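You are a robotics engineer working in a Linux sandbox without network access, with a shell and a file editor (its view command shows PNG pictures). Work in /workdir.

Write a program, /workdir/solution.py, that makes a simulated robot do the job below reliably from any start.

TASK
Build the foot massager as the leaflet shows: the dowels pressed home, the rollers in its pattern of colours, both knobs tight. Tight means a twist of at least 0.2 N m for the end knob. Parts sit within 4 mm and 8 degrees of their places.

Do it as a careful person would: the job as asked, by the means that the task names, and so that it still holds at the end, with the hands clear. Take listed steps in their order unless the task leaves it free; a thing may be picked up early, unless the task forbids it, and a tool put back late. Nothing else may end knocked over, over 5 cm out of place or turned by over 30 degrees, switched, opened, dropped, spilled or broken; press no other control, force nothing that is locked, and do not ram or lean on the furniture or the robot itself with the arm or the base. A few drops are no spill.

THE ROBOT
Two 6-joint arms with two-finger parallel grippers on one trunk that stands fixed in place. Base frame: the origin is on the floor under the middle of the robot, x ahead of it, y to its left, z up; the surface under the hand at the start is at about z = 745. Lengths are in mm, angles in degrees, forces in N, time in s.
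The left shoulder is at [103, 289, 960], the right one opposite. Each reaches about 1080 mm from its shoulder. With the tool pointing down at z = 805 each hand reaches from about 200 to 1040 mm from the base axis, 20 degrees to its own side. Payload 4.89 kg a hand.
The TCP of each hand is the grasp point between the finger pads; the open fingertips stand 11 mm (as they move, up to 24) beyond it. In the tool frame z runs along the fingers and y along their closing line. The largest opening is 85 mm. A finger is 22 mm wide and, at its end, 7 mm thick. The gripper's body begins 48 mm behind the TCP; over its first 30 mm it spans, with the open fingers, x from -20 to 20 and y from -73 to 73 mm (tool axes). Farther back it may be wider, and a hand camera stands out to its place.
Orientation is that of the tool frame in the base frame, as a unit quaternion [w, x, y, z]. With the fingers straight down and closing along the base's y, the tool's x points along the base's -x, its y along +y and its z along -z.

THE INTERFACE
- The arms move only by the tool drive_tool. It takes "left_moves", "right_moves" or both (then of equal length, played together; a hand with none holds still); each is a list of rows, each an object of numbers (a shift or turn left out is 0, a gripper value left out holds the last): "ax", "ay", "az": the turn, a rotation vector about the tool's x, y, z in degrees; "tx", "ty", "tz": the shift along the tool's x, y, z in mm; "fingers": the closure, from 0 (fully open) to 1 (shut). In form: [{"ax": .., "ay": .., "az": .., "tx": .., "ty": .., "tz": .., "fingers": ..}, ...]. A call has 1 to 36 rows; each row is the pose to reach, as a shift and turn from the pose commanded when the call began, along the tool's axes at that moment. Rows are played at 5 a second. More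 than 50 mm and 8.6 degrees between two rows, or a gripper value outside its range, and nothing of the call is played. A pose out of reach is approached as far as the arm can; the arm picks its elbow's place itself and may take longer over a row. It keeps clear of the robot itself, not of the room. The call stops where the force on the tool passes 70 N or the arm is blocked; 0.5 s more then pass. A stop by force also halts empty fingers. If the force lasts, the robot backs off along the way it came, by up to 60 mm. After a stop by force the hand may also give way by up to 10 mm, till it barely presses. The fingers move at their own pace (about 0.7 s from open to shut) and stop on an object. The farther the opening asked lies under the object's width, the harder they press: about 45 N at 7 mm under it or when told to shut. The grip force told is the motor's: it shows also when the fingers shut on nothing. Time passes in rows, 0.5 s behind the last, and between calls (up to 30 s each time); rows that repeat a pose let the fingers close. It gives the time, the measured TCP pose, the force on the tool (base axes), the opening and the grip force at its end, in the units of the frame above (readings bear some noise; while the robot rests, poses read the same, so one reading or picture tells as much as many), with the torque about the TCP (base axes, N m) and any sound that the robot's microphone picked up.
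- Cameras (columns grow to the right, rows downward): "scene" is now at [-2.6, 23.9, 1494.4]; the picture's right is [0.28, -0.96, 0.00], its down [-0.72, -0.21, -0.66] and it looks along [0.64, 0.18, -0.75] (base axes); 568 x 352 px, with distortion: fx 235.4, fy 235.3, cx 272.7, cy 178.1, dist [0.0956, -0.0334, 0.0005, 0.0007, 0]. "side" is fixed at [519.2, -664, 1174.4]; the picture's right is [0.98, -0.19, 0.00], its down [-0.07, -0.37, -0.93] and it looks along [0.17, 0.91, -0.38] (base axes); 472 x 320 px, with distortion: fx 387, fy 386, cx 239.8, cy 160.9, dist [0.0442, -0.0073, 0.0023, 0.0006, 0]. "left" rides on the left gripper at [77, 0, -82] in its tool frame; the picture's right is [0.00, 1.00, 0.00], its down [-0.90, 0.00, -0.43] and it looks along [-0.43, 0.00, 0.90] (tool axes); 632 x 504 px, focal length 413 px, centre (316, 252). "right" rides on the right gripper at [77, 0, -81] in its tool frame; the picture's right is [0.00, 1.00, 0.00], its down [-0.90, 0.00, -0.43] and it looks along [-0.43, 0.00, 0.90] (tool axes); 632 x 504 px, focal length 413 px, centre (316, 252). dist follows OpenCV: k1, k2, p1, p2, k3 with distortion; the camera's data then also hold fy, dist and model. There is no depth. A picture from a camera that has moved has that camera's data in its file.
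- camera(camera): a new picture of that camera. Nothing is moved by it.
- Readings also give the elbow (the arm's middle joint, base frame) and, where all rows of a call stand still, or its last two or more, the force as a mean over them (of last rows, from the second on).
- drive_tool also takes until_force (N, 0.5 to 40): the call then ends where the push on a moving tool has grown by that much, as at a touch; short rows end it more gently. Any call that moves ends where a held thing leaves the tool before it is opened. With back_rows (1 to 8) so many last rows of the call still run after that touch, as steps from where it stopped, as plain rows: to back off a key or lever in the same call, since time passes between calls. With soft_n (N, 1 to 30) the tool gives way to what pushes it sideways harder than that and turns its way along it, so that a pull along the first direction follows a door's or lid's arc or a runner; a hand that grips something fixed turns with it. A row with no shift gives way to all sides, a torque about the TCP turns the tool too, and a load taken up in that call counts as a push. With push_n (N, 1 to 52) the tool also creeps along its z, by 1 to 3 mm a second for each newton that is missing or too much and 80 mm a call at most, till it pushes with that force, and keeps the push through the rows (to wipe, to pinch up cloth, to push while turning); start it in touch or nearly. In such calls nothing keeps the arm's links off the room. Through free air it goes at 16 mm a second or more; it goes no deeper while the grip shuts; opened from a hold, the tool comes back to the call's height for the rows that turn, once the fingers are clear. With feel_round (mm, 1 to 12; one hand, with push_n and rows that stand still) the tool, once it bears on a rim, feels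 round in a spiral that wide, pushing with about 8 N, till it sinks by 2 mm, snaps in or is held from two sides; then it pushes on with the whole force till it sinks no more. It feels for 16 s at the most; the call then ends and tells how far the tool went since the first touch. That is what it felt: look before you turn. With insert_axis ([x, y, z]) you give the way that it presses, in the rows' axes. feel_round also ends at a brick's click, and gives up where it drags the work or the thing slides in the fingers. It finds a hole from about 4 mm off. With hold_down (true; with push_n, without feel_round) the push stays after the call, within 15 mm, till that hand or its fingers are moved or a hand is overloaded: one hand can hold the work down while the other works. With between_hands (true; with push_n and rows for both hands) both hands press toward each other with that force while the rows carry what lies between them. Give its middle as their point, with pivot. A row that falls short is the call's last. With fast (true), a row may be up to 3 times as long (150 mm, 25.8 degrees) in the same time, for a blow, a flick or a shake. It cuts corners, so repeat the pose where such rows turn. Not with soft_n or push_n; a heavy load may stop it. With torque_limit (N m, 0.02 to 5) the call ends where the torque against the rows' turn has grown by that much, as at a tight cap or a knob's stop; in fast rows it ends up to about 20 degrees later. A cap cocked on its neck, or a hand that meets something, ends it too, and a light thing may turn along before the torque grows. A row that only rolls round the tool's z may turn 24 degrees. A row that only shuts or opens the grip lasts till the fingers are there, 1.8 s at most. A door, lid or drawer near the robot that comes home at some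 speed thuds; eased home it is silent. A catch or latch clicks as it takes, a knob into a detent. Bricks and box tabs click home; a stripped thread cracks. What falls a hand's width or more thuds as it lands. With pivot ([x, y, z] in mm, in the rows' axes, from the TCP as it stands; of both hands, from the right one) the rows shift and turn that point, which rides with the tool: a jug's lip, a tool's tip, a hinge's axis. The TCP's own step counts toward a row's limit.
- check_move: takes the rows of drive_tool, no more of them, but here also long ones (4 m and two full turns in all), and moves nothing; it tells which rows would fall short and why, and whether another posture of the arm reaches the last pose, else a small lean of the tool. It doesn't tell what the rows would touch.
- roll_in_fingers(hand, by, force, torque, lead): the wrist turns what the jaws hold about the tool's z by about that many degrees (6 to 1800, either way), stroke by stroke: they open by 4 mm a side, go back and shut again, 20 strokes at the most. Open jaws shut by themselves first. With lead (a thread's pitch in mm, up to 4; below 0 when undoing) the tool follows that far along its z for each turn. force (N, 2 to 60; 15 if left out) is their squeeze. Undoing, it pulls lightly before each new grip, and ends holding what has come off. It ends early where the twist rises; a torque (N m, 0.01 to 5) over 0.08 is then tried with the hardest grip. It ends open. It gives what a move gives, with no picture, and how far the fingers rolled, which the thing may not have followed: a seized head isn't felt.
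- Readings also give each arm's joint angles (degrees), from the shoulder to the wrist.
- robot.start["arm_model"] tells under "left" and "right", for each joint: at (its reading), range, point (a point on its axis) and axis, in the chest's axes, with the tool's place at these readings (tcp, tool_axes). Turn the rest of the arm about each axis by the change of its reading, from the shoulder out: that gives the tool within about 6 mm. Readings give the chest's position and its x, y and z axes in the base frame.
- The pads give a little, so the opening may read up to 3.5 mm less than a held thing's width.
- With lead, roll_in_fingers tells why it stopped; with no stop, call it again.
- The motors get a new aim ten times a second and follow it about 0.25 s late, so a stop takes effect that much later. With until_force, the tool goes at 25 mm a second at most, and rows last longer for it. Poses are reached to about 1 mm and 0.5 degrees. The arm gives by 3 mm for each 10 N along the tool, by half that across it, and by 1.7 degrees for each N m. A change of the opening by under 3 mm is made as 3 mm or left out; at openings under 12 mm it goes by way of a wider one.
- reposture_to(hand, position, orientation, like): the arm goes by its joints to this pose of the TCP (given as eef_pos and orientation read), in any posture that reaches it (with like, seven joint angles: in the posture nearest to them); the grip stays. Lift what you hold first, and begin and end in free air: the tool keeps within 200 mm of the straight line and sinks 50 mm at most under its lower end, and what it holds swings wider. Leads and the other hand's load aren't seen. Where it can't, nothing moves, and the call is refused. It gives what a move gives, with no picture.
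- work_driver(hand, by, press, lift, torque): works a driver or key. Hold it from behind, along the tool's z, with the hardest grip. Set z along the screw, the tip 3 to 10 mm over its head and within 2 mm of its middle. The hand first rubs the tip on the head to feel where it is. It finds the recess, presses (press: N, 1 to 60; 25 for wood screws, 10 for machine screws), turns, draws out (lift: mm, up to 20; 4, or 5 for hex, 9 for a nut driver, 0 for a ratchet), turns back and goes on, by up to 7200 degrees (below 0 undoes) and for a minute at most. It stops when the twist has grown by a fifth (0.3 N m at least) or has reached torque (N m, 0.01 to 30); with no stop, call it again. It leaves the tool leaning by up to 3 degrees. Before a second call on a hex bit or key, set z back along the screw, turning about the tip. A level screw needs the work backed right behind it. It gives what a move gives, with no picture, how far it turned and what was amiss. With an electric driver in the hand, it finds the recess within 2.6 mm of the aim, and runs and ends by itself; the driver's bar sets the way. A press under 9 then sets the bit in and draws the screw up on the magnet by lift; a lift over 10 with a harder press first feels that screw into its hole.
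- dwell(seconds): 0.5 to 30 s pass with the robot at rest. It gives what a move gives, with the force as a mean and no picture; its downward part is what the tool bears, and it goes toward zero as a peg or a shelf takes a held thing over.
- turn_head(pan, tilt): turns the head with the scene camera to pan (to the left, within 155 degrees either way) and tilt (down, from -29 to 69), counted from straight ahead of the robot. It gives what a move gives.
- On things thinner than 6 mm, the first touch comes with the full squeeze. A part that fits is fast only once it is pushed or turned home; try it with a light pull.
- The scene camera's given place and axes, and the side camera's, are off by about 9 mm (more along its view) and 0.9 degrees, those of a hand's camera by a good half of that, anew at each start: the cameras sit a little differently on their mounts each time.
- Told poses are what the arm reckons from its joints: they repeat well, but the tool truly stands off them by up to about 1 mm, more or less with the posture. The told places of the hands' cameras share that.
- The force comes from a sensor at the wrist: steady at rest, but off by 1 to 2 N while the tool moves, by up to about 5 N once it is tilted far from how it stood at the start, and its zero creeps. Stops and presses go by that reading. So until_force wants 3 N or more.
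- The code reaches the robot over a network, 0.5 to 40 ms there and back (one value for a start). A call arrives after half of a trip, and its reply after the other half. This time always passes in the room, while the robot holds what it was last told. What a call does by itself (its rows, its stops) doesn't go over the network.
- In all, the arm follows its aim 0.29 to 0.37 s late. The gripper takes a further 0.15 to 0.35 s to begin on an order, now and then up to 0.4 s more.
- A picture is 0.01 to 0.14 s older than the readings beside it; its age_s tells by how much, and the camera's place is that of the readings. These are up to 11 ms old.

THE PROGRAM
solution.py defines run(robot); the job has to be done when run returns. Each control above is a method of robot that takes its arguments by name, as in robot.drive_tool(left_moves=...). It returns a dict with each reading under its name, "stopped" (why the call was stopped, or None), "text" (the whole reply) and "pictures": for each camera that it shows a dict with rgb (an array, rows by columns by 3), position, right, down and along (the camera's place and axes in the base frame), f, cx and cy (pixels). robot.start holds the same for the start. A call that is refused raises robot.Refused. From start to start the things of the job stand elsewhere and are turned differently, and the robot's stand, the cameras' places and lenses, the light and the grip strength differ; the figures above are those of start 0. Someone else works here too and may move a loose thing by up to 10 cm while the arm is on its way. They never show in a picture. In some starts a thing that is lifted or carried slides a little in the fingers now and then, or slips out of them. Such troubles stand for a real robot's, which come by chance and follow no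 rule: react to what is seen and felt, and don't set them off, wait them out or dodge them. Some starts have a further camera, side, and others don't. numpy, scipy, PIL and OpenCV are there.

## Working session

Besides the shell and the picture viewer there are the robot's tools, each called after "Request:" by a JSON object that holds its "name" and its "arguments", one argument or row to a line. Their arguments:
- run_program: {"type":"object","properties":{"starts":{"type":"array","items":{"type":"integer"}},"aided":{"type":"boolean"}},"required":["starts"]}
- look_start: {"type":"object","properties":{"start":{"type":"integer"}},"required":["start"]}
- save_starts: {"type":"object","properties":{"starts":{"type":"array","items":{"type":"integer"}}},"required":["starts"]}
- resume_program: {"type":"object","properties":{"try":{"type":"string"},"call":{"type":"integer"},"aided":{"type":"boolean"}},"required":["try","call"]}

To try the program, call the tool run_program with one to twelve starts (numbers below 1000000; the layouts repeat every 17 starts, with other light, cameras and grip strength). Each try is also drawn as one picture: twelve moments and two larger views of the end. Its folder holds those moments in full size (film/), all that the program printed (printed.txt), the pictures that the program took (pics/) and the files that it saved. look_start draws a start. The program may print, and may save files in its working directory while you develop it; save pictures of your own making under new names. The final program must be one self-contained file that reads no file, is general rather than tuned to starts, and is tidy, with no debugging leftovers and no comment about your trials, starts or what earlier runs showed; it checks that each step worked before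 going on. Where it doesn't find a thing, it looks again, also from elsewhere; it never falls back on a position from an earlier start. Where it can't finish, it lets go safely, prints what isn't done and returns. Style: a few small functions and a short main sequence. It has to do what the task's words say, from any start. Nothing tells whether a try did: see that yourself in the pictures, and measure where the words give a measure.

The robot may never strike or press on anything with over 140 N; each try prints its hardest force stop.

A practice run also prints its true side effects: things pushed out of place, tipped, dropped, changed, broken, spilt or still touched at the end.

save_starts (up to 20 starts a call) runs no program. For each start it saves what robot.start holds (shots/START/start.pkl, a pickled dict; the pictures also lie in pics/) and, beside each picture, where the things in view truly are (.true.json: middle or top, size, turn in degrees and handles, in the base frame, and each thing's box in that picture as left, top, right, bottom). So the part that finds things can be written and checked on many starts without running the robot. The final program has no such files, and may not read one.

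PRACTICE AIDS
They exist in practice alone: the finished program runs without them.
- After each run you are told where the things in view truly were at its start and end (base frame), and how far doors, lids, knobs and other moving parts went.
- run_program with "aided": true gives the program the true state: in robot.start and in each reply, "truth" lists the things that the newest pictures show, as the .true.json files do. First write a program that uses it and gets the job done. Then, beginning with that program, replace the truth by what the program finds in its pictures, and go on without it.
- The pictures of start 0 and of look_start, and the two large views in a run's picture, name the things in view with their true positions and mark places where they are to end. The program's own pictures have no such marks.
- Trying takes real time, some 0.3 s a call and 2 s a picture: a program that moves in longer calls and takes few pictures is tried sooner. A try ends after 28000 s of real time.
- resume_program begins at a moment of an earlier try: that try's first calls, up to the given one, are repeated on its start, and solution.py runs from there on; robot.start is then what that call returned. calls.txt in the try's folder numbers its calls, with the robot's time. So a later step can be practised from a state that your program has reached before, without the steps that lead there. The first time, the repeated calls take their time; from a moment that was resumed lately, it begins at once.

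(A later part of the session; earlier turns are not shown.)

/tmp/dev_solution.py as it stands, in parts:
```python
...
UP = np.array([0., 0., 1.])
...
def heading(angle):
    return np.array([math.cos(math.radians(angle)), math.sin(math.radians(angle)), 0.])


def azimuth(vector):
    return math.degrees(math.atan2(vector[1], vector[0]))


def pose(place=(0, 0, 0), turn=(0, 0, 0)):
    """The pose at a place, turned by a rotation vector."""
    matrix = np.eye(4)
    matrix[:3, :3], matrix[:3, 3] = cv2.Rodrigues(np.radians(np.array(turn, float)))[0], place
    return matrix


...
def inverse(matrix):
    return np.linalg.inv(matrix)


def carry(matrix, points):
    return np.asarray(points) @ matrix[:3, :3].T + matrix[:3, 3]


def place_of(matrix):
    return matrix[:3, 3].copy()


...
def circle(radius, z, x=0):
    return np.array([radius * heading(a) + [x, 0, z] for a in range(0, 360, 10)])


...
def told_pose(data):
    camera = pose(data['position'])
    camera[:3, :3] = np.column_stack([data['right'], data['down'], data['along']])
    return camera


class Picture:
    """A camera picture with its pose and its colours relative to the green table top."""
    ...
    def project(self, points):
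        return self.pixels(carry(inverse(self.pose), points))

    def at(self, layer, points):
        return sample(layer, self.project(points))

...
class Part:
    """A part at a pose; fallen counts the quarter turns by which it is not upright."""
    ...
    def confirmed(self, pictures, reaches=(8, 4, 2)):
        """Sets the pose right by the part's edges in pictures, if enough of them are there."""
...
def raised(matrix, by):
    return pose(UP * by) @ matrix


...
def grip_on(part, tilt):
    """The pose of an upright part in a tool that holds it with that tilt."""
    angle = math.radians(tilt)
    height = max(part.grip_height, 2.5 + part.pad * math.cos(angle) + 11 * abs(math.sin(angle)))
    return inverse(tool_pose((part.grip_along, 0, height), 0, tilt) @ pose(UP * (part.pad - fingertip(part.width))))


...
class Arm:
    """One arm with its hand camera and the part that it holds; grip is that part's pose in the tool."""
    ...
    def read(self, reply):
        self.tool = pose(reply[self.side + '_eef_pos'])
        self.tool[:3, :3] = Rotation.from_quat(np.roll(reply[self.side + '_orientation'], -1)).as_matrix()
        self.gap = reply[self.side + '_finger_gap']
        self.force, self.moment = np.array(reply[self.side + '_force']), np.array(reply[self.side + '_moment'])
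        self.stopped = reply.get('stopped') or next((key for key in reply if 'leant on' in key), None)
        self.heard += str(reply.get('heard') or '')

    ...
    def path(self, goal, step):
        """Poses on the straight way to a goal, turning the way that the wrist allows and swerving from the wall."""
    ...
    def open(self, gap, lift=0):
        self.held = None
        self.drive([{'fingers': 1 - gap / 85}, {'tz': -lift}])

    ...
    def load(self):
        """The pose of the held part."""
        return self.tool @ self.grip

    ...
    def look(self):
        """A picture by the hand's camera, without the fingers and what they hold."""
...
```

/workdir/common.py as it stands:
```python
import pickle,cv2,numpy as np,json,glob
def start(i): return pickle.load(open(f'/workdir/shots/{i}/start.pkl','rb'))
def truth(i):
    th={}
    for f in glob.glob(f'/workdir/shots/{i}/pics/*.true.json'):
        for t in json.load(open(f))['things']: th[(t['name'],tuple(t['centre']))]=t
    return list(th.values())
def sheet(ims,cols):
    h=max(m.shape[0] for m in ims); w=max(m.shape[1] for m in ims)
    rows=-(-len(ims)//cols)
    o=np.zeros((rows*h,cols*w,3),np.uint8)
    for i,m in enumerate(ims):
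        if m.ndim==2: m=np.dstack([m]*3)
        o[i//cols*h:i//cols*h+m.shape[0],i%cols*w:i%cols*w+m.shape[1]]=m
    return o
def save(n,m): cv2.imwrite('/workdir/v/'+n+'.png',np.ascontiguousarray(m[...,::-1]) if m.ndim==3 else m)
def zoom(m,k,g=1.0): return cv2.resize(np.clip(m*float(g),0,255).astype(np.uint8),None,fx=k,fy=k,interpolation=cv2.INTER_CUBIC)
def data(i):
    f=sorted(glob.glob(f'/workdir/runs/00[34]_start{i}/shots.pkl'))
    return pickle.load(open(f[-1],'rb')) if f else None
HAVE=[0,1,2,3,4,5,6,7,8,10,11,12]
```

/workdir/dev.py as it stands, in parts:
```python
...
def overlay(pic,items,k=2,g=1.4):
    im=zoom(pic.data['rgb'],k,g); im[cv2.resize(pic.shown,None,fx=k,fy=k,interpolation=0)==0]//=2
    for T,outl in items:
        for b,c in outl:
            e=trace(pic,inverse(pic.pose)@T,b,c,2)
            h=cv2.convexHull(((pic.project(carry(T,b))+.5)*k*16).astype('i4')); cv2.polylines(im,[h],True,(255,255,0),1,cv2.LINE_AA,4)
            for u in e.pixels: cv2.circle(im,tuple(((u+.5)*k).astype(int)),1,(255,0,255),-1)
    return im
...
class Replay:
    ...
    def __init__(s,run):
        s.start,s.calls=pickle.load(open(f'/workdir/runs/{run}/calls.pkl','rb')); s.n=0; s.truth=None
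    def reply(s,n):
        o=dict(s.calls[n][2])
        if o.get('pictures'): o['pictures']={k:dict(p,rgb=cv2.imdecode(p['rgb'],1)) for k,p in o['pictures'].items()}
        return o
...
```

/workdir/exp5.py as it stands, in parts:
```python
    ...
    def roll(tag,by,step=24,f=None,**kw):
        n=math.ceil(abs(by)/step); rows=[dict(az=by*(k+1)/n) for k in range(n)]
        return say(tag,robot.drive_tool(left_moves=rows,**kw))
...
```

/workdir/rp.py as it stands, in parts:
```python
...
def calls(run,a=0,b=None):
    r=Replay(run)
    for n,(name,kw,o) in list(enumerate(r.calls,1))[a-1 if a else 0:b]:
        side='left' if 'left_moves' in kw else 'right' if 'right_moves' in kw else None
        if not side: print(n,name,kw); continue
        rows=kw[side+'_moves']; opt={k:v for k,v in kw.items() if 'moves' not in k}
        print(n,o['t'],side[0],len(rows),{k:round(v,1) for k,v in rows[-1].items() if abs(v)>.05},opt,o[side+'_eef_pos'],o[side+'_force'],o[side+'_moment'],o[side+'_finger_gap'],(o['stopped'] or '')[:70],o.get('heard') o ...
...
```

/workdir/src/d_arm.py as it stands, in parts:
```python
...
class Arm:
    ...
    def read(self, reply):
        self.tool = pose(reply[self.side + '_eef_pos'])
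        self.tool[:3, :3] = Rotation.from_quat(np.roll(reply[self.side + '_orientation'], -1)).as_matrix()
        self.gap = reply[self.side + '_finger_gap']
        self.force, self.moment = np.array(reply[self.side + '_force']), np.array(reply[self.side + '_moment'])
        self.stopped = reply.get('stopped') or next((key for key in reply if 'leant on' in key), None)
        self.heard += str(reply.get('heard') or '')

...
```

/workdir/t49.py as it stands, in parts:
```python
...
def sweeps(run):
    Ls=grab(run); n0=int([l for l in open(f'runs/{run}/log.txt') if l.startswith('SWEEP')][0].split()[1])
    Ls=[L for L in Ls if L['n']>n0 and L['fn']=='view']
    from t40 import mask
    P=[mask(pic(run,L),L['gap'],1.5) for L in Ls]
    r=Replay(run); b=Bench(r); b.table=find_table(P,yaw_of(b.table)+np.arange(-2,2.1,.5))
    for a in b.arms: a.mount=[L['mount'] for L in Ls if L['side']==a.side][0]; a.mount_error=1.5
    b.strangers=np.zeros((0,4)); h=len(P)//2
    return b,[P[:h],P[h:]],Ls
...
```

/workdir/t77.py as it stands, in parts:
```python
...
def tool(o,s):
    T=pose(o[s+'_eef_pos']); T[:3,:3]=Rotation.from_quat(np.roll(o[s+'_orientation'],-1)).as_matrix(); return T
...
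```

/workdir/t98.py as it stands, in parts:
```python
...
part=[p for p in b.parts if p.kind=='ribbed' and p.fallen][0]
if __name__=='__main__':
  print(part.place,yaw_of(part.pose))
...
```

```bash
cd /workdir && cat > t101.py <<'EOF'
# t101.py: tone data of picked rollers in survey, close and in-hand pictures of recorded runs -> tones2.pkl
from dev import *
import re,os
def arr(s): return np.array(re.findall(r'-?\d+\.?\d*(?:e-?\d+)?',s),float)
def tool_of(o,side):
    T=pose(o[side+'_eef_pos']); T[:3,:3]=Rotation.from_quat(np.roll(o[side+'_orientation'],-1)).as_matrix(); return T
def data_of(run):
    r=Replay(run); L=open(f'runs/{run}/log.txt').read().splitlines()
    mounts={}
    for side,l in zip(('left','right'),[l for l in L if l.startswith('  calib')][:2]):
        a=re.findall(r'\[[^\]]*\]',l); sh,x=arr(a[0]),arr(a[1])
        told=inverse(tool_of(r.start,side))@told_pose(r.start['pictures'][side]); mounts[side]=told@pose(sh)@pose(x[:3],x[3:6])
    cams=[n for n,c in enumerate(r.calls) if c[0]=='camera' and c[1]['camera']!='scene']
    def tool_at(n):
        side=r.calls[n][1]['camera']; m=n
        while side+'_eef_pos' not in r.calls[m][2]: m-=1
        return side,tool_of(r.calls[m][2],side),r.calls[m][2][side+'_finger_gap']
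    def pic(n):
        side,T,gap=tool_at(n); a=Arm.__new__(Arm); a.side,a.tool,a.gap,a.mount,a.mount_error,a.held=side,T,gap,mounts[side],1.5,None
        class R:
            def camera(s,camera): return r.reply(n)
        a.robot=R(); return a.look()
    picks=[]
    for i,l in enumerate(L):
        m=re.match(r' pick (red|brown|ribbed) 0 (\[.*?\]) (\w+) (\[.*\])',l)
        if m and L[i+1].startswith('  seen'): picks.append((m[1],arr(m[2])+arr(L[i+1].split('[')[1]),m[3],arr(m[4])))
    return r,cams,tool_at,pic,picks
if __name__=='__main__':
    out=[]
    for run in sys.argv[2:]:
        if not os.path.exists(f'runs/{run}/calls.pkl'): continue
        r,cams,tool_at,pic,picks=data_of(run); S=[pic(n) for n in cams[:12]]; tools={n:tool_at(n) for n in cams}
        for kind,place,side,(yaw,tilt) in picks:
            p=Part(kind,pose(place)); h=p.height
            def rec(tag,q,T):
                ring=carry(T,circle(11.7,h))
                if q.at(q.shown,ring).mean()<(.7 if tag!='hand' else .3): return
                view=inverse(T)@q.pose; d=place_of(view); az=azimuth(d)
                wall=carry(T,np.array([19*heading(az+a)+UP*z for a in range(-45,46,9) for z in np.linspace(4,h-5,6)]))
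                u=q.project(carry(T,UP*h/2)).astype(int); k=60 if tag=='survey' else 110
                crop=cv2.resize(np.pad(q.data['rgb'],((k,k),(k,k),(0,0)))[u[1]:u[1]+2*k,u[0]:u[0]+2*k],(80,80),interpolation=cv2.INTER_AREA)
                out.append(dict(run=run,kind=kind,place=place,tag=tag,elev=math.degrees(math.atan2(d[2]-h/2,np.hypot(*d[:2]))),crop=crop,
                   top=np.array([q.at(l,ring)[0] for l in (q.warm,q.cold,q.light)]),wall=np.array([q.at(l,wall)[0] for l in (q.warm,q.cold,q.light)])))
            if p.confirmed([q for q in S if q.at(q.shown,carry(p.pose,circle(10,h))).mean()>.7]):
                for q in S: rec('survey',q,p.pose)
            want=raised(pose(place,UP*yaw)@inverse(grip_on(p,tilt)),90)
            near=[n for n in cams if tools[n][0]==side and np.linalg.norm(place_of(tools[n][1])-place_of(want))<12]
            if near:
                rec('close',pic(near[0]),pose(place)); nx=cams[cams.index(near[0])+1]
                if 35<tools[nx][2]<42 and tools[nx][0]==side: q=pic(nx); rec('hand',q,q.tool@grip_on(p,tilt))
    pickle.dump(out,open(sys.argv[1],'wb'))
EOF
R=$(ls runs | grep -E '^(047|048|049|054|056|059)_'); A=$(echo "$R" | awk 'NR%2'); B=$(echo "$R" | awk 'NR%2==0'); export OMP_NUM_THREADS=1; (timeout 480 python3 t101.py /tmp/ta.pkl $A &  timeout 480 python3 t101.py /tmp/tb.pkl $B; wait); ls -la /tmp/t[ab].pkl
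```

```text
-rw-r--r-- 1 agent agent 38497906 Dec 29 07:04 /tmp/ta.pkl
-rw-r--r-- 1 agent agent 42821181 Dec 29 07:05 /tmp/tb.pkl
```

```bash
cd /workdir && cat > t102.py <<'EOF'
from common import *
D=pickle.load(open('/tmp/ta.pkl','rb'))+pickle.load(open('/tmp/tb.pkl','rb'))
W,H=420,330; ims=[]
col={'red':(255,0,0),'brown':(0,0,0),'ribbed':(0,160,0)}
for tag in 'survey','close','hand':
    for where in 'top','wall':
        im=np.full((H,W,3),255,np.uint8)
        for x in np.arange(0,1.6,.2): cv2.line(im,(int(x*250),0),(int(x*250),H),(220,220,220))
        for y in np.arange(0,2,.5): cv2.line(im,(0,H-int(y*180)),(W,H-int(y*180)),(220,220,220))
        for d in D:
            if d['tag']==tag:
                w,c,l=np.median(d[where],1); cv2.circle(im,(int(w*250),H-int(l*180)),1,col[d['kind']],-1)
        cv2.putText(im,f'{tag} {where}: x warm(.2), y light(.5)',(2,14),0,.5,(0,0,255)); ims.append(im)
save('a',sheet([ims[i] for i in (0,2,4,1,3,5)],3))
EOF
python3 t102.py
```

```text
(no output)
```

View /workdir/v/a.png

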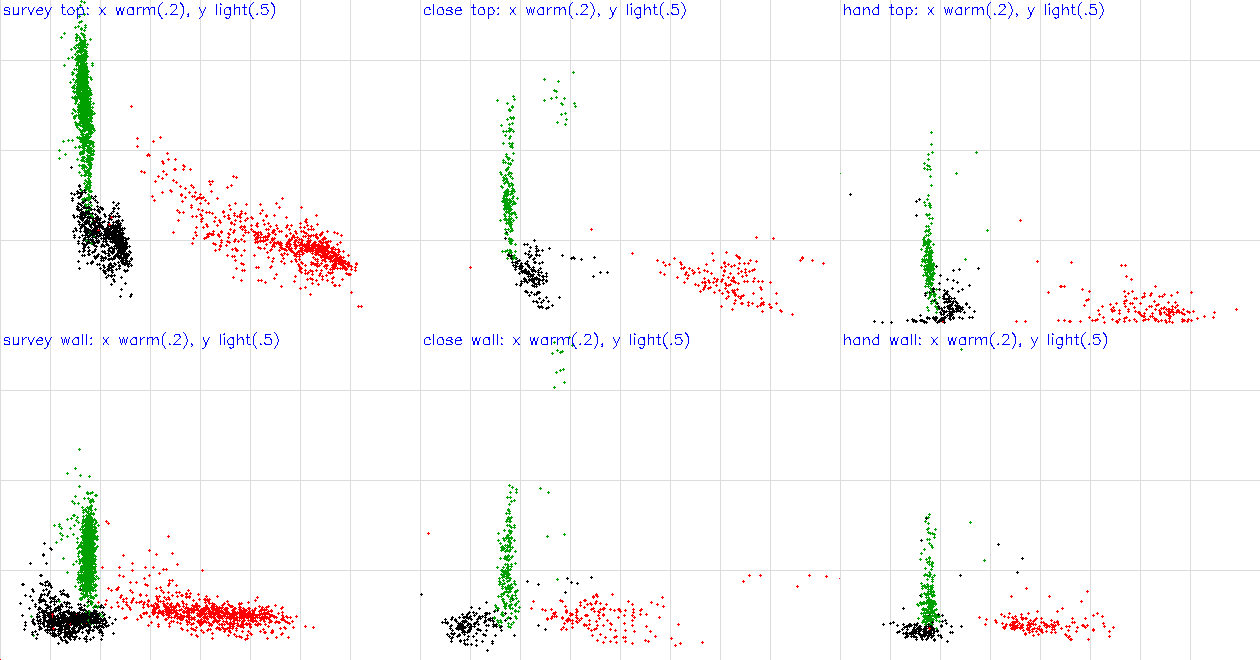

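```bash
cd /workdir && cat > t103.py <<'EOF'
from common import *
D=pickle.load(open('/tmp/ta.pkl','rb'))+pickle.load(open('/tmp/tb.pkl','rb'))
np.set_printoptions(precision=2,suppress=True,linewidth=200)
for name,f in (('warm',lambda w,c,l:w),('w+.4min(l,.8)',lambda w,c,l:w+.4*min(l,.8)),('w+.3min(l,.9)',lambda w,c,l:w+.3*min(l,.9)),('w+c',lambda w,c,l:w+c),('w+c+.3l',lambda w,c,l:w+c+.3*min(l,.9)),('w+2c',lambda w,c,l:w+2*c)):
    print(name)
    for tag in 'survey','close':
      for k in 'red','brown','ribbed':
        v=np.sort([f(*np.median(d['top'],1)) for d in D if d['tag']==tag and d['kind']==k])
        print('  ',tag,k,len(v),v[:10] if k=='red' else v[::-1][:10])
bad=[d for d in D if d['tag']=='survey' and d['kind']=='red' and np.median(d['top'][0])<.6]
bad+=[d for d in D if d['tag']=='close' and (d['kind']=='red' and np.median(d['top'][0])<.6 or d['kind']=='brown' and np.median(d['top'][0])>.56)]
for d in bad: print(d['run'],d['tag'],d['kind'],d['place'],np.median(d['top'],1))
save('a',sheet([zoom(d['crop'],1.5,1.4) for d in bad],10))
EOF
python3 t103.py
```

```text
warm
   survey red 812 [0.38 0.39 0.39 0.44 0.45 0.52 0.55 0.55 0.55 0.56]
   survey brown 781 [0.53 0.53 0.52 0.52 0.52 0.52 0.52 0.52 0.52 0.52]
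   survey ribbed 1205 [0.38 0.38 0.38 0.37 0.37 0.37 0.37 0.37 0.37 0.37]
   close red 170 [0.2  0.69 0.85 0.95 0.96 0.98 0.98 0.98 1.   1.02]
   close brown 170 [0.75 0.72 0.7  0.69 0.65 0.62 0.61 0.61 0.57 0.56]
   close ribbed 256 [0.62 0.62 0.61 0.59 0.58 0.58 0.58 0.57 0.57 0.57]
w+.4min(l,.8)
   survey red 812 [0.59 0.62 0.63 0.67 0.7  0.84 0.87 0.87 0.87 0.88]
   survey brown 781 [0.76 0.75 0.75 0.74 0.74 0.73 0.73 0.73 0.73 0.72]
   survey ribbed 1205 [0.7  0.7  0.7  0.69 0.69 0.69 0.69 0.69 0.69 0.69]
   close red 170 [0.34 0.91 1.02 1.09 1.11 1.11 1.13 1.13 1.15 1.15]
   close brown 170 [0.88 0.86 0.85 0.82 0.8  0.78 0.78 0.77 0.74 0.7 ]
   close ribbed 256 [0.94 0.94 0.93 0.91 0.9  0.9  0.9  0.89 0.89 0.89]
w+.3min(l,.9)
   survey red 812 [0.54 0.56 0.57 0.61 0.64 0.79 0.82 0.82 0.82 0.83]
   survey brown 781 [0.69 0.68 0.68 0.68 0.67 0.67 0.67 0.67 0.67 0.67]
   survey ribbed 1205 [0.65 0.65 0.65 0.64 0.64 0.64 0.64 0.64 0.64 0.64]
   close red 170 [0.31 0.86 0.98 1.06 1.07 1.07 1.09 1.09 1.11 1.12]
   close brown 170 [0.85 0.82 0.82 0.79 0.76 0.74 0.74 0.73 0.7  0.66]
   close ribbed 256 [0.89 0.89 0.88 0.86 0.85 0.85 0.85 0.84 0.84 0.84]
w+c
   survey red 812 [0.4  0.4  0.4  0.4  0.41 0.64 0.67 0.67 0.67 0.69]
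   survey brown 781 [0.42 0.42 0.42 0.42 0.42 0.42 0.42 0.42 0.42 0.42]
   survey ribbed 1205 [0.21 0.2  0.2  0.2  0.2  0.2  0.2  0.2  0.2  0.2 ]
   close red 170 [0.2  0.8  0.94 1.02 1.03 1.04 1.04 1.06 1.06 1.07]
   close brown 170 [0.93 0.87 0.86 0.84 0.78 0.75 0.69 0.68 0.66 0.42]
   close ribbed 256 [0.36 0.33 0.33 0.32 0.3  0.3  0.28 0.28 0.28 0.27]
w+c+.3l
   survey red 812 [0.54 0.57 0.58 0.58 0.59 0.91 0.94 0.94 0.94 0.95]
   survey brown 781 [0.62 0.62 0.62 0.62 0.62 0.62 0.62 0.62 0.61 0.61]
   survey ribbed 1205 [0.48 0.47 0.47 0.47 0.47 0.47 0.47 0.47 0.47 0.47]
   close red 170 [0.3  0.97 1.07 1.11 1.13 1.14 1.15 1.15 1.17 1.18]
   close brown 170 [1.05 0.98 0.97 0.96 0.9  0.84 0.81 0.79 0.77 0.55]
   close ribbed 256 [0.63 0.6  0.6  0.59 0.57 0.57 0.55 0.55 0.55 0.54]
w+2c
   survey red 812 [0.36 0.37 0.4  0.41 0.41 0.77 0.78 0.79 0.79 0.81]
   survey brown 781 [0.45 0.45 0.45 0.44 0.44 0.44 0.44 0.44 0.44 0.44]
   survey ribbed 1205 [0.1  0.09 0.09 0.09 0.09 0.09 0.08 0.08 0.08 0.08]
   close red 170 [0.2  0.91 1.01 1.03 1.05 1.1  1.1  1.11 1.11 1.11]
   close brown 170 [1.16 1.07 1.06 0.99 0.95 0.77 0.77 0.75 0.66 0.42]
   close ribbed 256 [0.1  0.08 0.05 0.04 0.03 0.02 0.02 0.02 0.01 0.01]
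048_start204 survey red [512.28 244.37 745.  ] [0.55 0.12 1.03]
049_start214 survey red [ 714.15 -245.15  745.  ] [0.59 0.12 0.97]
049_start218 survey red [ 718.08 -137.72  745.  ] [0.59 0.12 0.98]
054_start221 survey red [511.75 243.97 745.  ] [0.52 0.12 1.25]
054_start221 survey red [511.75 243.97 745.  ] [0.6  0.12 0.98]
059_start310 survey red [632.66 177.26 745.  ] [0.58 0.12 0.88]
049_start219 survey red [563.47 222.29 745.  ] [0.55 0.12 1.07]
049_start219 survey red [658.22 -16.76 745.  ] [ 0.45 -0.04  0.63]
049_start219 survey red [658.22 -16.76 745.  ] [0.39 0.01 0.56]
049_start219 survey red [658.22 -16.76 745.  ] [ 0.44 -0.03  0.59]
049_start219 survey red [658.22 -16.76 745.  ] [0.38 0.02 0.61]
049_start219 survey red [658.22 -16.76 745.  ] [0.39 0.   0.49]
054_start219 survey red [562.97 222.02 745.  ] [0.55 0.12 1.07]
056_start236 survey red [561.28 221.28 745.  ] [0.56 0.12 0.89]
048_start208 close brown [790.86 471.16 745.  ] [0.61 0.22 0.41]
049_start218 close brown [679.14 442.92 745.  ] [0.57 0.09 0.42]
054_start223 close brown [713.76 539.15 745.  ] [0.65 0.21 0.4 ]
048_start205 close brown [ 381.42 -510.84  745.  ] [0.72 0.02 0.32]
048_start205 close brown [ 907.52 -102.32  745.  ] [0.62 0.16 0.4 ]
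049_start219 close red [658.22 -16.76 745.  ] [ 0.2  -0.    0.35]
054_start222 close brown [ 906.85 -102.19  745.  ] [0.61 0.08 0.4 ]
056_start228 close brown [ 662.31 -172.98  745.  ] [ 0.69 -0.02  0.3 ]
056_start239 close brown [ 381.77 -511.15  745.  ] [0.75 0.12 0.33]
056_start239 close brown [ 907.81 -102.58  745.  ] [0.7  0.23 0.41]
```

View /workdir/v/a.png

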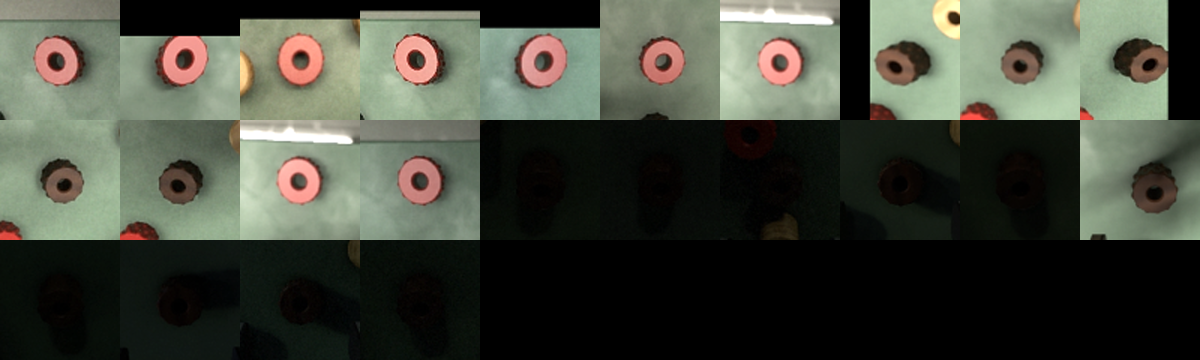

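```bash
cd /workdir && grep -nE "STEP|pick|SETBACK|survey| put| down" runs/049_start219/log.txt | sed -n 1,60p | cut -c1-140; python3 - <<'EOF'
from common import *
for t in truth(219):
    if 'studded' in t['name']: print(t['name'],t['centre'])
EOF
```

```text
1:STEP dowel [27.  0.  7.] call 0 t 0
5:  survey {'rail': 1, 'stand': 1, 'dowel': 2, 'ribbed': 6, 'red': 4, 'brown': 4, 'knob': 2}
7: pick dowel 0 [883.81 -98.95 749.  ] right [ -5. -14.]
12: put [ 47. -14.] at [738.14 176.99 752.13]
34:STEP dowel [-27.   0.   7.] call 86 t 129.5
36: pick dowel 0 [ 892.82 -152.15  749.  ] right [10. -7.]
41: put [62. -7.] at [753.71 124.78 751.74]
64:STEP brown [27.  0. 16.] call 146 t 227.1
66: pick brown 0 [669.44 -10.83 745.  ] left [-30.  -0.]
71: put [-28.  -0.] at [738.73 178.72 831.63]
75:STEP red [-27.   0.  16.] call 166 t 261.6
77: pick red 0 [562.69 222.12 745.  ] left [ 0. -0.]
82: put [-28.  -0.] at [753.68 126.97 831.31]
86:STEP red [27.  0. 46.] call 183 t 291.4
88: pick red 0 [740.34 -64.75 745.  ] left [-30.  -0.]
91:SETBACK 188 the fingers missed a red part
93:  survey {'rail': 1, 'stand': 1, 'ribbed': 6, 'red': 3, 'brown': 3, 'knob': 2}
97: pick red 0 [657.22 -17.53 745.  ] left [-30.   7.]
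102: put [-28.   7.] at [738.5  178.84 831.45]
106:STEP brown [-27.   0.  46.] call 238 t 388.9
108: pick brown 0 [624.22 305.5  745.  ] left [ 0. -0.]
113: put [-28.  -0.] at [754.13 126.93 831.49]
117:STEP brown [27.  0. 76.] call 255 t 418.0
119: pick brown 0 [728.85 401.74 745.  ] left [30. -7.]
124: put [-43.  -7.] at [738.66 179.11 831.21]
128:STEP red [-27.   0.  76.] call 272 t 448.3
130: pick red 0 [581.17 389.7  745.  ] left [15. -0.]
135: put [-43.  -0.] at [753.67 127.14 831.19]
139:STEP red [ 27.   0. 106.] call 292 t 480.9
141: pick red 0 [856.81  29.11 745.  ] left [ 0. -7.]
146: put [-28.  -7.] at [738.11 178.93 851.25]
150:STEP brown [-27.   0. 106.] call 310 t 508.7
152: pick brown 0 [ 801.16 -199.53  745.  ] right [ 0. -7.]
157: put [77. -7.] at [753.86 125.16 850.8 ]
161:STEP ribbed [81.  0. 16.] call 331 t 546.3
163: pick ribbed 0 [643.53 200.2  745.  ] left [-15.  -0.]
168: put [-43.  -0.] at [722.66 230.85 831.59]
172:STEP ribbed [-81.   0.  16.] call 351 t 584.9
174: pick ribbed 0 [616.69  61.93 745.  ] left [-15.  -0.]
179: put [-43.  -0.] at [769.19  75.94 831.08]
183:STEP ribbed [81.  0. 56.] call 368 t 615.0
185: pick ribbed 0 [557.23  -4.44 745.  ] left [-30.  -0.]
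189:SETBACK 375 a ribbed part slipped out of the fingers
191:  survey {'rail': 1, 'stand': 1, 'ribbed': 4, 'knob': 2}
195: pick ribbed 0 [630.68 -19.38 745.  ] left [-30.   7.]
200: put [-43.   7.] at [722.21 231.24 830.55]
204:STEP ribbed [-81.   0.  56.] call 427 t 717.7
206: pick ribbed 0 [ 578.41 -111.82  745.  ] left [-30.  -0.]
211: put [-43.  -0.] at [769.37  76.03 830.74]
215:STEP ribbed [81.  0. 96.] call 445 t 749.1
217: pick ribbed 0 [735.45 478.46 745.  ] left [ 90. -21.]
222: put [-43. -21.] at [722.23 231.08 841.41]
226:STEP ribbed [-81.   0.  96.] call 463 t 783.8
228: pick ribbed 0 [ 892.33 -227.79  745.  ] right [ 0. -7.]
233: put [77. -7.] at [769.36  73.72 840.66]
237:STEP rail [  0.   0. 138.] call 483 t 821.6
243: pick rail 0 [921.69 164.22 745.  ] left [-90.  -0.]
251: put [-73.  -0.] at [745.42 151.44 883.9 ]
372:SETBACK 872 a rail part slipped out of the fingers
374:  survey {'rail': 1, 'stand': 1, 'knob': 2}
brown studded roller [624.0, 306.0, 760.0]
red studded roller [581.0, 389.0, 760.0]
brown studded roller [669.0, -10.0, 760.0]
red studded roller [740.0, -64.0, 760.0]
red studded roller [563.0, 222.0, 760.0]
brown studded roller [802.0, -198.0, 760.0]
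red studded roller [857.0, 31.0, 760.0]
brown studded roller [729.0, 401.0, 760.0]
```

```bash
cd /workdir && cat > t104.py <<'EOF'
from dev import *
from t101 import tool_of,arr
import re
run='057_start310'; S=start(310); L=open('runs/059_start310/log.txt').read().splitlines()
told=inverse(tool_of(S,'left'))@told_pose(S['pictures']['left'])
a=re.findall(r'\[[^\]]*\]',[l for l in L if l.startswith('  calib')][0]); x=arr(a[1]); mount=told@pose(arr(a[0]))@pose(x[:3],x[3:6])
ims=[]
for n,gap in (618,28.5),(701,28.5),(701,23):
    d=json.load(open(f'runs/{run}/pics/{n}_left.json')); d['rgb']=np.ascontiguousarray(cv2.imread(f'runs/{run}/pics/{n}_left.png')[...,::-1])
    A=Arm.__new__(Arm); A.side,A.tool,A.gap,A.mount,A.mount_error='left',told_pose(d)@inverse(told),gap,mount,1.5
    A.held=Part('knob',pose()); A.grip=A.first_grip=grip_on(A.held,0)
    class R:
        def camera(s,camera): return {'pictures':{'left':d}}
    A.robot=R(); p=A.look()
    ims.append(overlay(Picture(d,mount,A.tool),[(A.load(),A.held.in_hand)],1,2.5))
save('a',sheet(ims,2))
EOF
python3 t104.py; cat runs/04[7-9]_*/log.txt runs/05[4-9]_*/log.txt | grep -E '^  grip (knob|brown|red|ribbed|rail)' | sort -k3,3n | awk '{c[$2]++; if(c[$2]<=5) print}' | sort -s -k2,2; cat runs/04[7-9]_*/log.txt runs/05[4-9]_*/log.txt | grep -E '^  grip ' | tr -d '[]' | awk '{if ($4^2>9||$6^2>25||$8^2>36) print}'
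```

```text
  grip knob 1.0 [-0.5 -0.   0.9 -0.  -0.3  0. ]
  grip knob 0.17 [-2.8 -0.1 -7.4 -0.   0.5  0. ]
  grip knob 0.21 [  2.8   0.1 -19.3   0.   -0.3  -0. ]
  grip brown 0.54 [-1.2 -0.2  1.5  0.1 -4.1 -0. ]
  grip brown 0.55 [ 0.5 -0.  -0.7  0.   0.4 -0. ]
  grip brown 0.57 [ 1.   0.  -1.5  0.1  1.6 -0. ]
  grip brown 0.57 [ 1.7 -0.  -2.8  0.   2.4  0. ]
  grip brown 0.58 [ 0.1 -0.  -0.7 -0.  -2.3 -0. ]
  grip knob 0.91 [-1.4 -0.1  2.5 -0.  -0.5 -0. ]
  grip knob 0.96 [-1.   0.1  2.1  0.   0.1 -0. ]
  grip knob 0.96 [-1.4  0.   2.  -0.  -0.   0. ]
  grip knob 0.97 [-0.5 -0.   1.6 -0.   0.   0. ]
  grip knob 0.97 [-0.8 -0.1  2.3 -0.   0.4  0. ]
  grip rail 0.61 [ 0.2 -0.1  0.7  0.1 -0.4  0. ]
  grip rail 0.64 [ 0.1 -0.1  0.8  0.  -0.3 -0. ]
  grip rail 0.66 [ 0.  -0.1  0.8  0.2 -0.2 -0. ]
  grip rail 0.7 [-0.2 -0.1 -0.3 -0.1 -0.8 -0.1]
  grip rail 0.7 [-0.3 -0.1 -0.7 -0.1 -0.3 -0.1]
  grip red 0.54 [-0.7  0.1  0.5  0.  -3.6  0. ]
  grip red 0.6 [-0.1  0.1 -0.6 -0.  -0.9  0. ]
  grip red 0.6 [-0.2 -0.1  0.   0.   0.2 -0. ]
  grip red 0.62 [ 0.7  0.2 -6.9  0.  -5.4  0. ]
  grip red 0.64 [ 0.6 -0.  -0.9 -0.   0.5  0. ]
  grip ribbed 0.78 [ 2.4 -0.2 -0.8 -0.   1.   0. ]
  grip ribbed 0.81 [ 1.1 -0.  -0.6 -0.  -0.6  0. ]
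  grip ribbed 0.81 [ 1.5  0.  -0.6  0.  -0.8  0. ]
  grip ribbed 0.82 [ 0.6  0.  -0.8  0.1 -0.2  0. ]
  grip ribbed 0.82 [ 1.4  0.1 -0.1 -0.1  1.1 -0. ]
  grip brown 0.79  1.4 -0.2 -5.7  0.  -1.2 -0. 
  grip brown 0.65  1.1  0.1 -6.6 -0.   0.5 -0. 
  grip ribbed 0.97 -5.4 -0.  -1.3 -0.1 -2.9 -0. 
  grip knob 1.0 -2.7 -0.1  9.1 -0.  -0.1  0. 
  grip red 0.84  2.8  0.6 -7.   0.  -6.1 -0. 
  grip rail 0.84 -0.   0.  -5.5  0.1 -0.6  0. 
  grip rail 0.9 -0.1  0.  -5.6  0.2 -0.8  0. 
  grip rail 0.77 -0.1 -0.  -5.7  0.4 -0.7  0. 
  grip rail 0.76 -0.2 -0.1 -5.5  0.4 -0.6  0. 
  grip red 0.64  2.2 -0.2 -7.  -0.  -1.6 -0. 
  grip red 0.62  0.7  0.2 -6.9  0.  -5.4  0. 
  grip red 0.76  0.9  0.2 -7.3  0.1 -7.5  0. 
  grip red 0.69  0.5  0.2 -6.8  0.1 -5.2  0. 
  grip red 0.76  0.4  0.  -7.1  0.1 -4.3  0. 
  grip red 0.78  0.3  0.  -6.6  0.2 -3.1  0. 
  grip ribbed 0.98  1.   0.1 -6.1  0.1  0.1 -0. 
  grip rail 0.91 -1.2  0.   0.7 -0.1 -6.1  0.2
  grip rail 0.94 -1.3 -0.   0.7 -0.1 -6.3  0.1
  grip rail 0.9 -1.4 -0.1  0.8 -0.1 -6.5  0.1
  grip rail 0.91 -1.4 -0.   0.7 -0.1 -6.6  0.1
  grip rail 0.9 -1.3 -0.1  0.7 -0.  -6.6  0.1
  grip rail 0.89 -1.4 -0.   0.7 -0.1 -6.7  0.1
  grip rail 0.91 -1.3 -0.   0.8 -0.1 -6.6  0.1
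  grip rail 0.88 -1.4 -0.   0.8 -0.2 -6.9  0.1
  grip rail 0.91 -1.4 -0.1  0.8 -0.2 -6.8  0.1
  grip rail 0.9 -1.4 -0.   0.8 -0.2 -6.9  0.1
  grip rail 0.87 -1.5 -0.1  0.8 -0.2 -7.   0.1
  grip rail 0.9 -1.5 -0.   0.8 -0.3 -6.9  0.1
  grip rail 0.84 -1.4 -0.   0.8 -0.2 -7.   0.1
  grip rail 0.92 -1.5 -0.1  0.8 -0.3 -7.   0.1
  grip rail 0.85 -1.4 -0.   0.8 -0.3 -7.   0.1
  grip rail 0.92 -1.4 -0.   0.9 -0.4 -7.4  0.1
  grip rail 0.92 -1.5 -0.1  0.8 -0.4 -7.6  0. 
  grip rail 0.9 -1.6 -0.1  0.9 -0.4 -7.8  0. 
  grip rail 0.87 -1.6 -0.   0.9 -0.4 -7.8  0.1
  grip rail 0.95 -1.5 -0.1  0.9 -0.4 -7.7  0. 
  grip rail 0.94 -1.5 -0.   0.9 -0.5 -7.7  0. 
  grip rail 0.91 -1.5 -0.   0.8 -0.4 -7.8  0.1
  grip rail 0.93 -1.6 -0.   0.9 -0.5 -7.7  0.1
  grip rail 0.89 -1.6 -0.   0.8 -0.5 -7.8  0. 
  grip rail 0.87 -1.6 -0.   0.9 -0.5 -7.9  0.1
  grip rail 0.92 -1.6 -0.   0.8 -0.5 -7.9  0.1
  grip rail 0.91 -1.5 -0.   0.8 -0.5 -7.9  0.1
  grip rail 0.9 -1.6  0.   1.  -0.6 -8.9  0. 
  grip rail 0.93 -1.7 -0.   1.1 -0.6 -9.2  0. 
  grip rail 0.9 -1.8 -0.1  1.  -0.6 -9.2 -0. 
  grip rail 0.91 -1.8 -0.   1.  -0.6 -9.2  0. 
  grip rail 0.91 -1.7 -0.   1.1 -0.5 -9.3  0. 
  grip rail 0.9 -1.7 -0.   1.1 -0.5 -9.3  0. 
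  grip rail 0.89 -1.8 -0.   1.1 -0.5 -9.5  0. 
  grip rail 0.92 -1.9 -0.   1.1 -0.5 -9.5  0. 
  grip rail 0.91 -1.7 -0.   1.1 -0.6 -9.4  0. 
  grip rail 0.89 -1.8 -0.   1.1 -0.6 -9.5  0.1
  grip rail 0.87 -1.8 -0.   1.1 -0.5 -9.6  0.1
  grip rail 0.93 -1.7 -0.   1.1 -0.5 -9.6  0.1
  grip rail 0.93 -1.7 -0.   1.1 -0.5 -9.6  0.1
  grip rail 0.86 -1.8 -0.   1.1 -0.5 -9.7  0.1
  grip rail 0.91 -1.8 -0.   1.1 -0.5 -9.7  0. 
  grip rail 0.92 -1.7 -0.1  1.1 -0.5 -9.7  0.1
  grip rail 0.89 -1.9 -0.1  1.1 -0.5 -9.8  0. 
  grip rail 0.91 -1.8 -0.1  1.1 -0.5 -9.8  0. 
  grip rail 0.84 -1.8 -0.1  1.1 -0.6 -9.9  0. 
  grip rail 0.89 -1.3 -0.1 -1.9 -0.6 -9.9  0.1
  grip rail 0.91  -1.3  -0.1  -1.9  -0.6 -10.1   0.1
  grip rail 0.92  -1.3  -0.1  -1.9  -0.6 -10.1   0.1
  grip rail 0.9  -1.2  -0.1  -1.9  -0.6 -10.1   0.1
  grip ribbed 0.99   0.3  -0.1 -12.6  -0.2   0.1  -0. 
  grip brown 0.66 -0.3  0.3 -5.7 -0.   1.   0. 
  grip brown 0.89  0.4 -0.  -8.1 -0.   0.4  0. 
  grip ribbed 1.0   0.7   0.1 -10.7   0.    0.1  -0. 
  grip ribbed 0.97  0.6  0.  -9.2  0.3  0.1  0. 
  grip rail 0.97  0.3  0.  -7.8  0.  -0.5 -0.1
  grip rail 0.96  0.3  0.  -7.9  0.1 -0.4 -0.1
  grip rail 0.91  0.4  0.  -8.   0.1 -0.6 -0.2
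  grip rail 0.87  0.4  0.  -7.9  0.2 -0.5 -0.1
  grip ribbed 0.97  0.4  0.1 -7.5  0.3  0.1 -0. 
  grip rail 0.89  0.1 -0.  -9.8  0.1 -0.  -0.3
  grip ribbed 1.0  3.2  0.2 -2.2 -0.   1.  -0. 
  grip ribbed 0.95   1.    0.1 -13.7   0.2  -0.4   0. 
  grip ribbed 1.0  1.5  0.1 -7.8  0.1  0.5 -0. 
```

View /workdir/v/a.png

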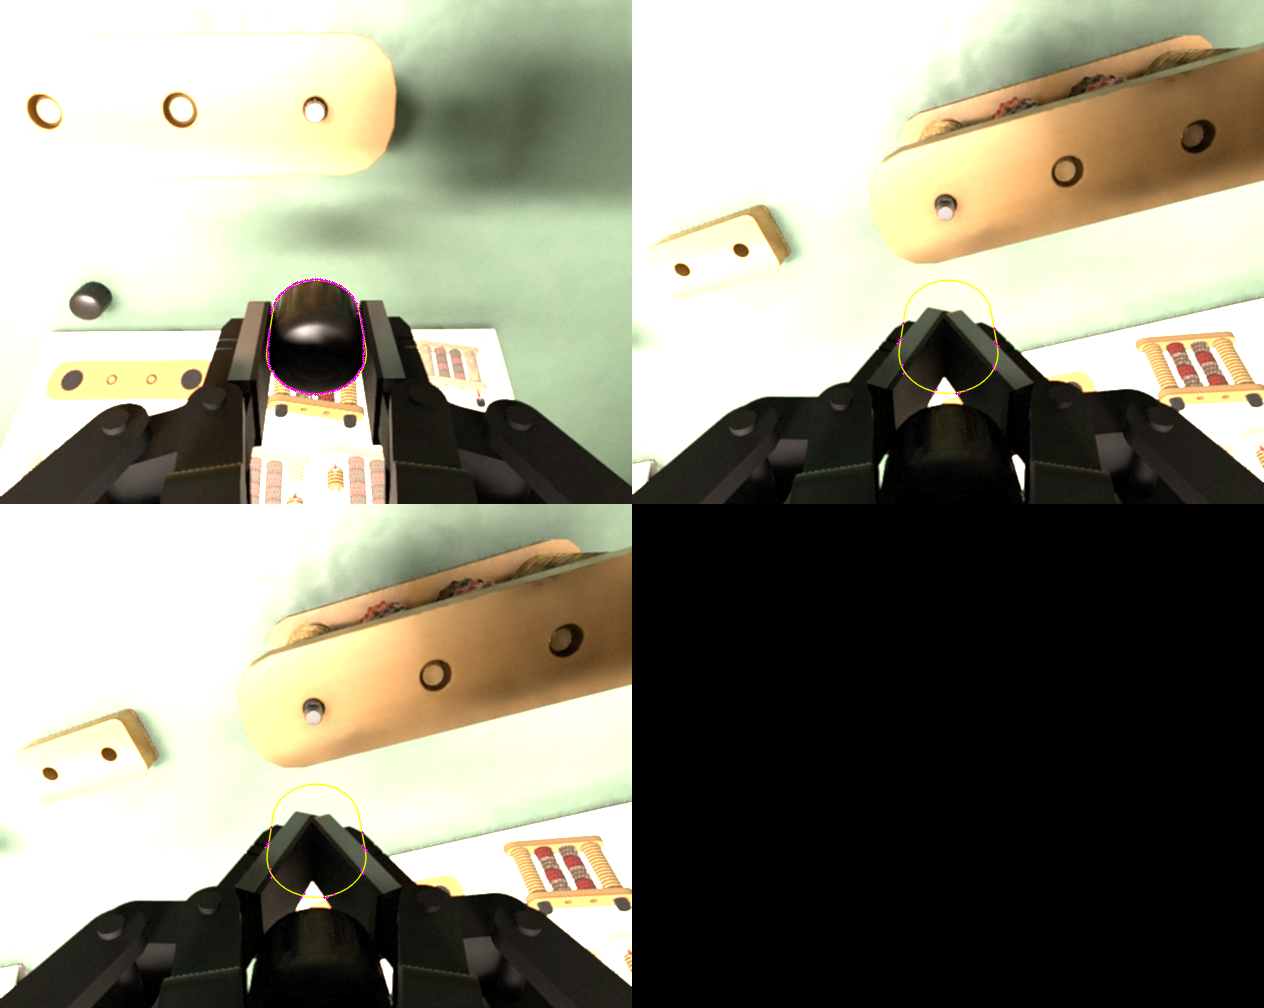

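```bash
cd /workdir && grep -E '^  grip knob' runs/0[2-5]*/log.txt | tr -d '[]' | awk '{print $7}' | sort -n | uniq -c | awk '{printf "%s×%s ",$2,$1}'; echo; grep -E '^  grip knob' runs/0[2-5]*/log.txt | tr -d '[]' | awk '$7>3.2||$7<-1.5||$4<.8' | cut -c6-100; grep -lE "knob part slipped" runs/0*/printed.txt runs/0*/log.txt; f=$(grep -lE 'grip knob 1.0 \[-2.7 -0.1  9.1' runs/0*/log.txt); grep -B14 -A12 -E 'grip knob 1.0 \[-2.7 -0.1  9.1' $f | cut -c1-150
```

```text
-1.6×1 -1.2×1 -0.6×1 -0.5×1 -0.×1 0.×1 0.1×1 0.2×1 0.3×3 0.4×1 0.5×2 0.6×2 0.9×4 1.1×2 1.2×4 1.3×7 1.4×4 1.5×9 1.6×8 1.7×11 1.8×10 1.9×10 2.×6 2.1×8 2.2×3 2.3×3 2.4×5 2.5×5 2.6×5 2.7×3 2.8×1 3.1×1 4.7×1 9.1×1 
020_start15/log.txt:  grip knob 1.0  0.   0.  -1.6 -0.  -0.9  0. 
048_start209/log.txt:  grip knob 1.0 -2.7 -0.1  9.1 -0.  -0.1  0. 
054_start219/log.txt:  grip knob 0.99 -0.8 -0.1  4.7 -0.  -0.   0. 
runs/018_start29/printed.txt
runs/026_start46/printed.txt
runs/028_start49/printed.txt
runs/057_start311/printed.txt
runs/018_start29/log.txt
runs/026_start46/log.txt
runs/028_start49/log.txt
 cost inf
 relay 0 28.0 0.0 0.1583870190122212 31.85636068885485
 pick knob 1 [610.34 250.15 745.  ] left [ 0. -0.]
  seen 0.74 [1.02 0.95 0.  ]
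  gap 29.2 [ 0.2  0.1 -0.3  0.  -0.  -0.2]
  down knob [605.7  49.8 745.2   0.1  -0.2 -45.3] [-0.1 -0.5 -0.2]
 pick knob 1 [605.74  49.8  745.  ] right [-45.  50.]
  seen 0.61 [-5.57 -1.47  0.  ]
  gap 28.8 [-0.9 -0.1 -0.1  0.3  0.2 -0.2]
  down knob [607.9  51.8 745.8   0.1  -0.   30.5] [ 0.4 -0.5  2.7]
 cost 24.0
 pick knob 0 [607.93  51.85 745.  ] right [31. -0.]
  seen 0.57 [1.22 0.63 0.  ]
  gap 28.4 [ 0.3  0.1  0.1 -0.3 -0.1  0. ]
  grip knob 1.0 [-2.7 -0.1  9.1 -0.  -0.1  0. ]
  frame 0.72 [-0.7  1.3  1.4  0.1] truth None
 put [29. -0.] at [711.9  121.38 899.77]
  try True [-0.3 -0.  11.2 -0.3 -0.2  0. ] z 166.0 [-0.6 -1.5  2.2]
  turn 159 [713.7 122.4 929.9] 160 [-0.5 -0.5  3.4] [ 0.23 -0.01  0.  ] 28.4 False
  frame 1.0 [ 1.5 -2.4 -1.3  0.1] truth None
  on 0.86 [ 0.8 -0.6 15.6  0.   0.  -0. ]
  turn -161 [714.3 122.9 937.7] -160 [-0.4 -1.2  1.1] [ 0.16 -0.03  0.01] 40.0 False
  turn 320 [715.  121.9 931.9] 160 [ 0.2 -3.   9. ] [ 0.01 -0.05  0.01] 28.8 False
   ! 611 1153 drive_tool thud 
  turn -320 [714.3 122.7 931.4] -160 [-0.7 -0.8  1. ] [ 0.09 -0.07 -0.01] 40.3 False
SETBACK 614 the fingers missed a knob
  planks [(array([712.77, 203.35, 744.71]), np.float64(0.65))]
```

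```bash
cd /workdir && cat > t105.py <<'EOF'
from dev import *
import re,os
for f in sorted(glob.glob('runs/0[2-5]*/log.txt'))+glob.glob('runs/018*/log.txt'):
    S=re.findall(r'SETBACK (\d+) (?:a|the) (\w+)(?: part)? slipped',open(f).read())
    run=f.split('/')[1]
    if not S or not os.path.exists(f'runs/{run}/calls.pkl'): continue
    r=Replay(run)
    for n,k in S:
        name,kw,o=r.calls[int(n)-1]; side='left' if 'left_moves' in kw else 'right'
        nx=r.calls[int(n)][2] if int(n)<len(r.calls) else {}
        print(run,k,'gap',o[side+'_finger_gap'],'z',round(o[side+'_eef_pos'][2]-745),(o.get('stopped') or '')[35:60],'|',o.get('heard'),'|',nx.get('heard'))
EOF
timeout 400 python3 t105.py | awk '{print}' | cut -c1-110
```

```text
020_start13 ribbed gap 0.0 z 183 eld thing left the tool;  | None | None
020_start15 brown gap 8.2 z 233 held thing left the tool; | thud | None
020_start8 rail gap 43.2 z 53 eld thing left the tool;  | None | None
026_start46 knob gap 0.0 z 85 eld thing left the tool;  | thud | None
028_start41 ribbed gap 0.0 z 240 eld thing left the tool;  | thud | None
028_start44 ribbed gap 0.0 z 240 eld thing left the tool;  | thud | None
028_start45 red gap 9.6 z 240 eld thing left the tool;  | thud | None
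028_start45 red gap 0.0 z 241 held thing left the tool; | thud | None
028_start45 ribbed gap 0.0 z 239 eld thing left the tool;  | thud | None
028_start48 red gap 25.2 z 240  | None | thud
028_start49 knob gap 0.0 z 71 eld thing left the tool;  | thud | None
031_start44 red gap 0.0 z 63 eld thing left the tool;  | None | None
031_start44 ribbed gap 0.0 z 208 eld thing left the tool;  | None | None
031_start45 brown gap 0.0 z 240 held thing left the tool; | thud | None
031_start48 brown gap 0.0 z 62 held thing left the tool; | None | None
031_start48 ribbed gap 0.0 z 239 eld thing left the tool;  | thud | None
031_start48 ribbed gap 0.0 z 240 eld thing left the tool;  | thud | None
038_start45 ribbed gap 0.0 z 239 eld thing left the tool;  | thud | None
038_start45 ribbed gap 10.0 z 240 held thing left the tool; | thud | None
039_start100 brown gap 0.0 z 240  | None | None
039_start100 rail gap 0.0 z 240  | None | None
039_start101 dowel gap 0.0 z 336  | None | None
039_start102 dowel gap 0.0 z 335  | None | None
039_start103 dowel gap 0.0 z 335  | None | None
039_start103 red gap 0.0 z 240  | None | None
039_start103 ribbed gap 0.0 z 240  | None | None
039_start103 ribbed gap 0.0 z 241  | None | None
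039_start103 ribbed gap 0.0 z 210  | None | None
039_start103 ribbed gap 0.0 z 239 held thing left the tool; | thud | None
039_start103 ribbed gap 0.0 z 240  | None | None
039_start103 ribbed gap 0.0 z 211  | None | None
039_start103 rail gap 0.0 z 240  | None | None
039_start103 rail gap 0.0 z 240  | None | None
047_start104 ribbed gap 0.0 z 216 eld thing left the tool;  | None | None
047_start104 ribbed gap 25.9 z 72 eld thing left the tool;  | None | None
048_start206 red gap 2.9 z 198 eld thing left the tool;  | None | None
049_start213 rail gap 43.2 z 232 eld thing left the tool;  | thud | None
049_start215 red gap 0.0 z 240 held thing left the tool; | thud | None
049_start216 ribbed gap 26.9 z 71 eld thing left the tool;  | None | None
049_start216 ribbed gap 0.0 z 191 held thing left the tool; | None | None
049_start218 dowel gap 0.0 z 335 held thing left the tool; | thud | None
049_start218 dowel gap 0.0 z 195 held thing left the tool; | thud | None
049_start219 ribbed gap 0.0 z 200 eld thing left the tool;  | None | None
049_start219 rail gap 0.0 z 240 eld thing left the tool;  | thud | None
054_start213 brown gap 27.3 z 63 held thing left the tool; | None | None
054_start213 brown gap 0.0 z 240 eld thing left the tool;  | thud | None
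054_start217 brown gap 0.0 z 235 eld thing left the tool;  | thud | None
054_start217 ribbed gap 0.0 z 214 eld thing left the tool;  | None | None
054_start219 brown gap 25.2 z 63 eld thing left the tool;  | None | None
054_start219 ribbed gap 0.0 z 238 eld thing left the tool;  | thud | None
054_start223 rail gap 0.0 z 203 eld thing left the tool;  | None | None
054_start225 ribbed gap 0.0 z 240 eld thing left the tool;  | thud | None
054_start225 ribbed gap 0.0 z 80 eld thing left the tool;  | thud | None
056_start229 ribbed gap 0.0 z 239 eld thing left the tool;  | thud | None
056_start232 red gap 0.0 z 205 eld thing left the tool;  | None | None
056_start234 ribbed gap 20.7 z 240 eld thing left the tool;  | thud | None
059_start309 dowel gap 0.0 z 334 held thing left the tool; | thud, thud | None
059_start309 dowel gap 0.0 z 336 held thing left the tool; | thud | None
059_start309 dowel gap 0.0 z 149  held thing left the tool | thud | None
059_start309 dowel gap 0.0 z 144  held thing left the tool | thud | None
059_start310 ribbed gap 0.0 z 216 eld thing left the tool;  | None | None
059_start311 ribbed gap 0.0 z 238 eld thing left the tool;  | None | None
059_start311 ribbed gap 0.0 z 240 held thing left the tool; | thud | None
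018_start29 red gap 12.4 z 240 held thing left the tool; | thud | None
018_start29 knob gap 0.0 z 93 eld thing left the tool;  | thud | None
018_start21 ribbed gap 6.3 z 208 eld thing left the tool;  | None | None
```

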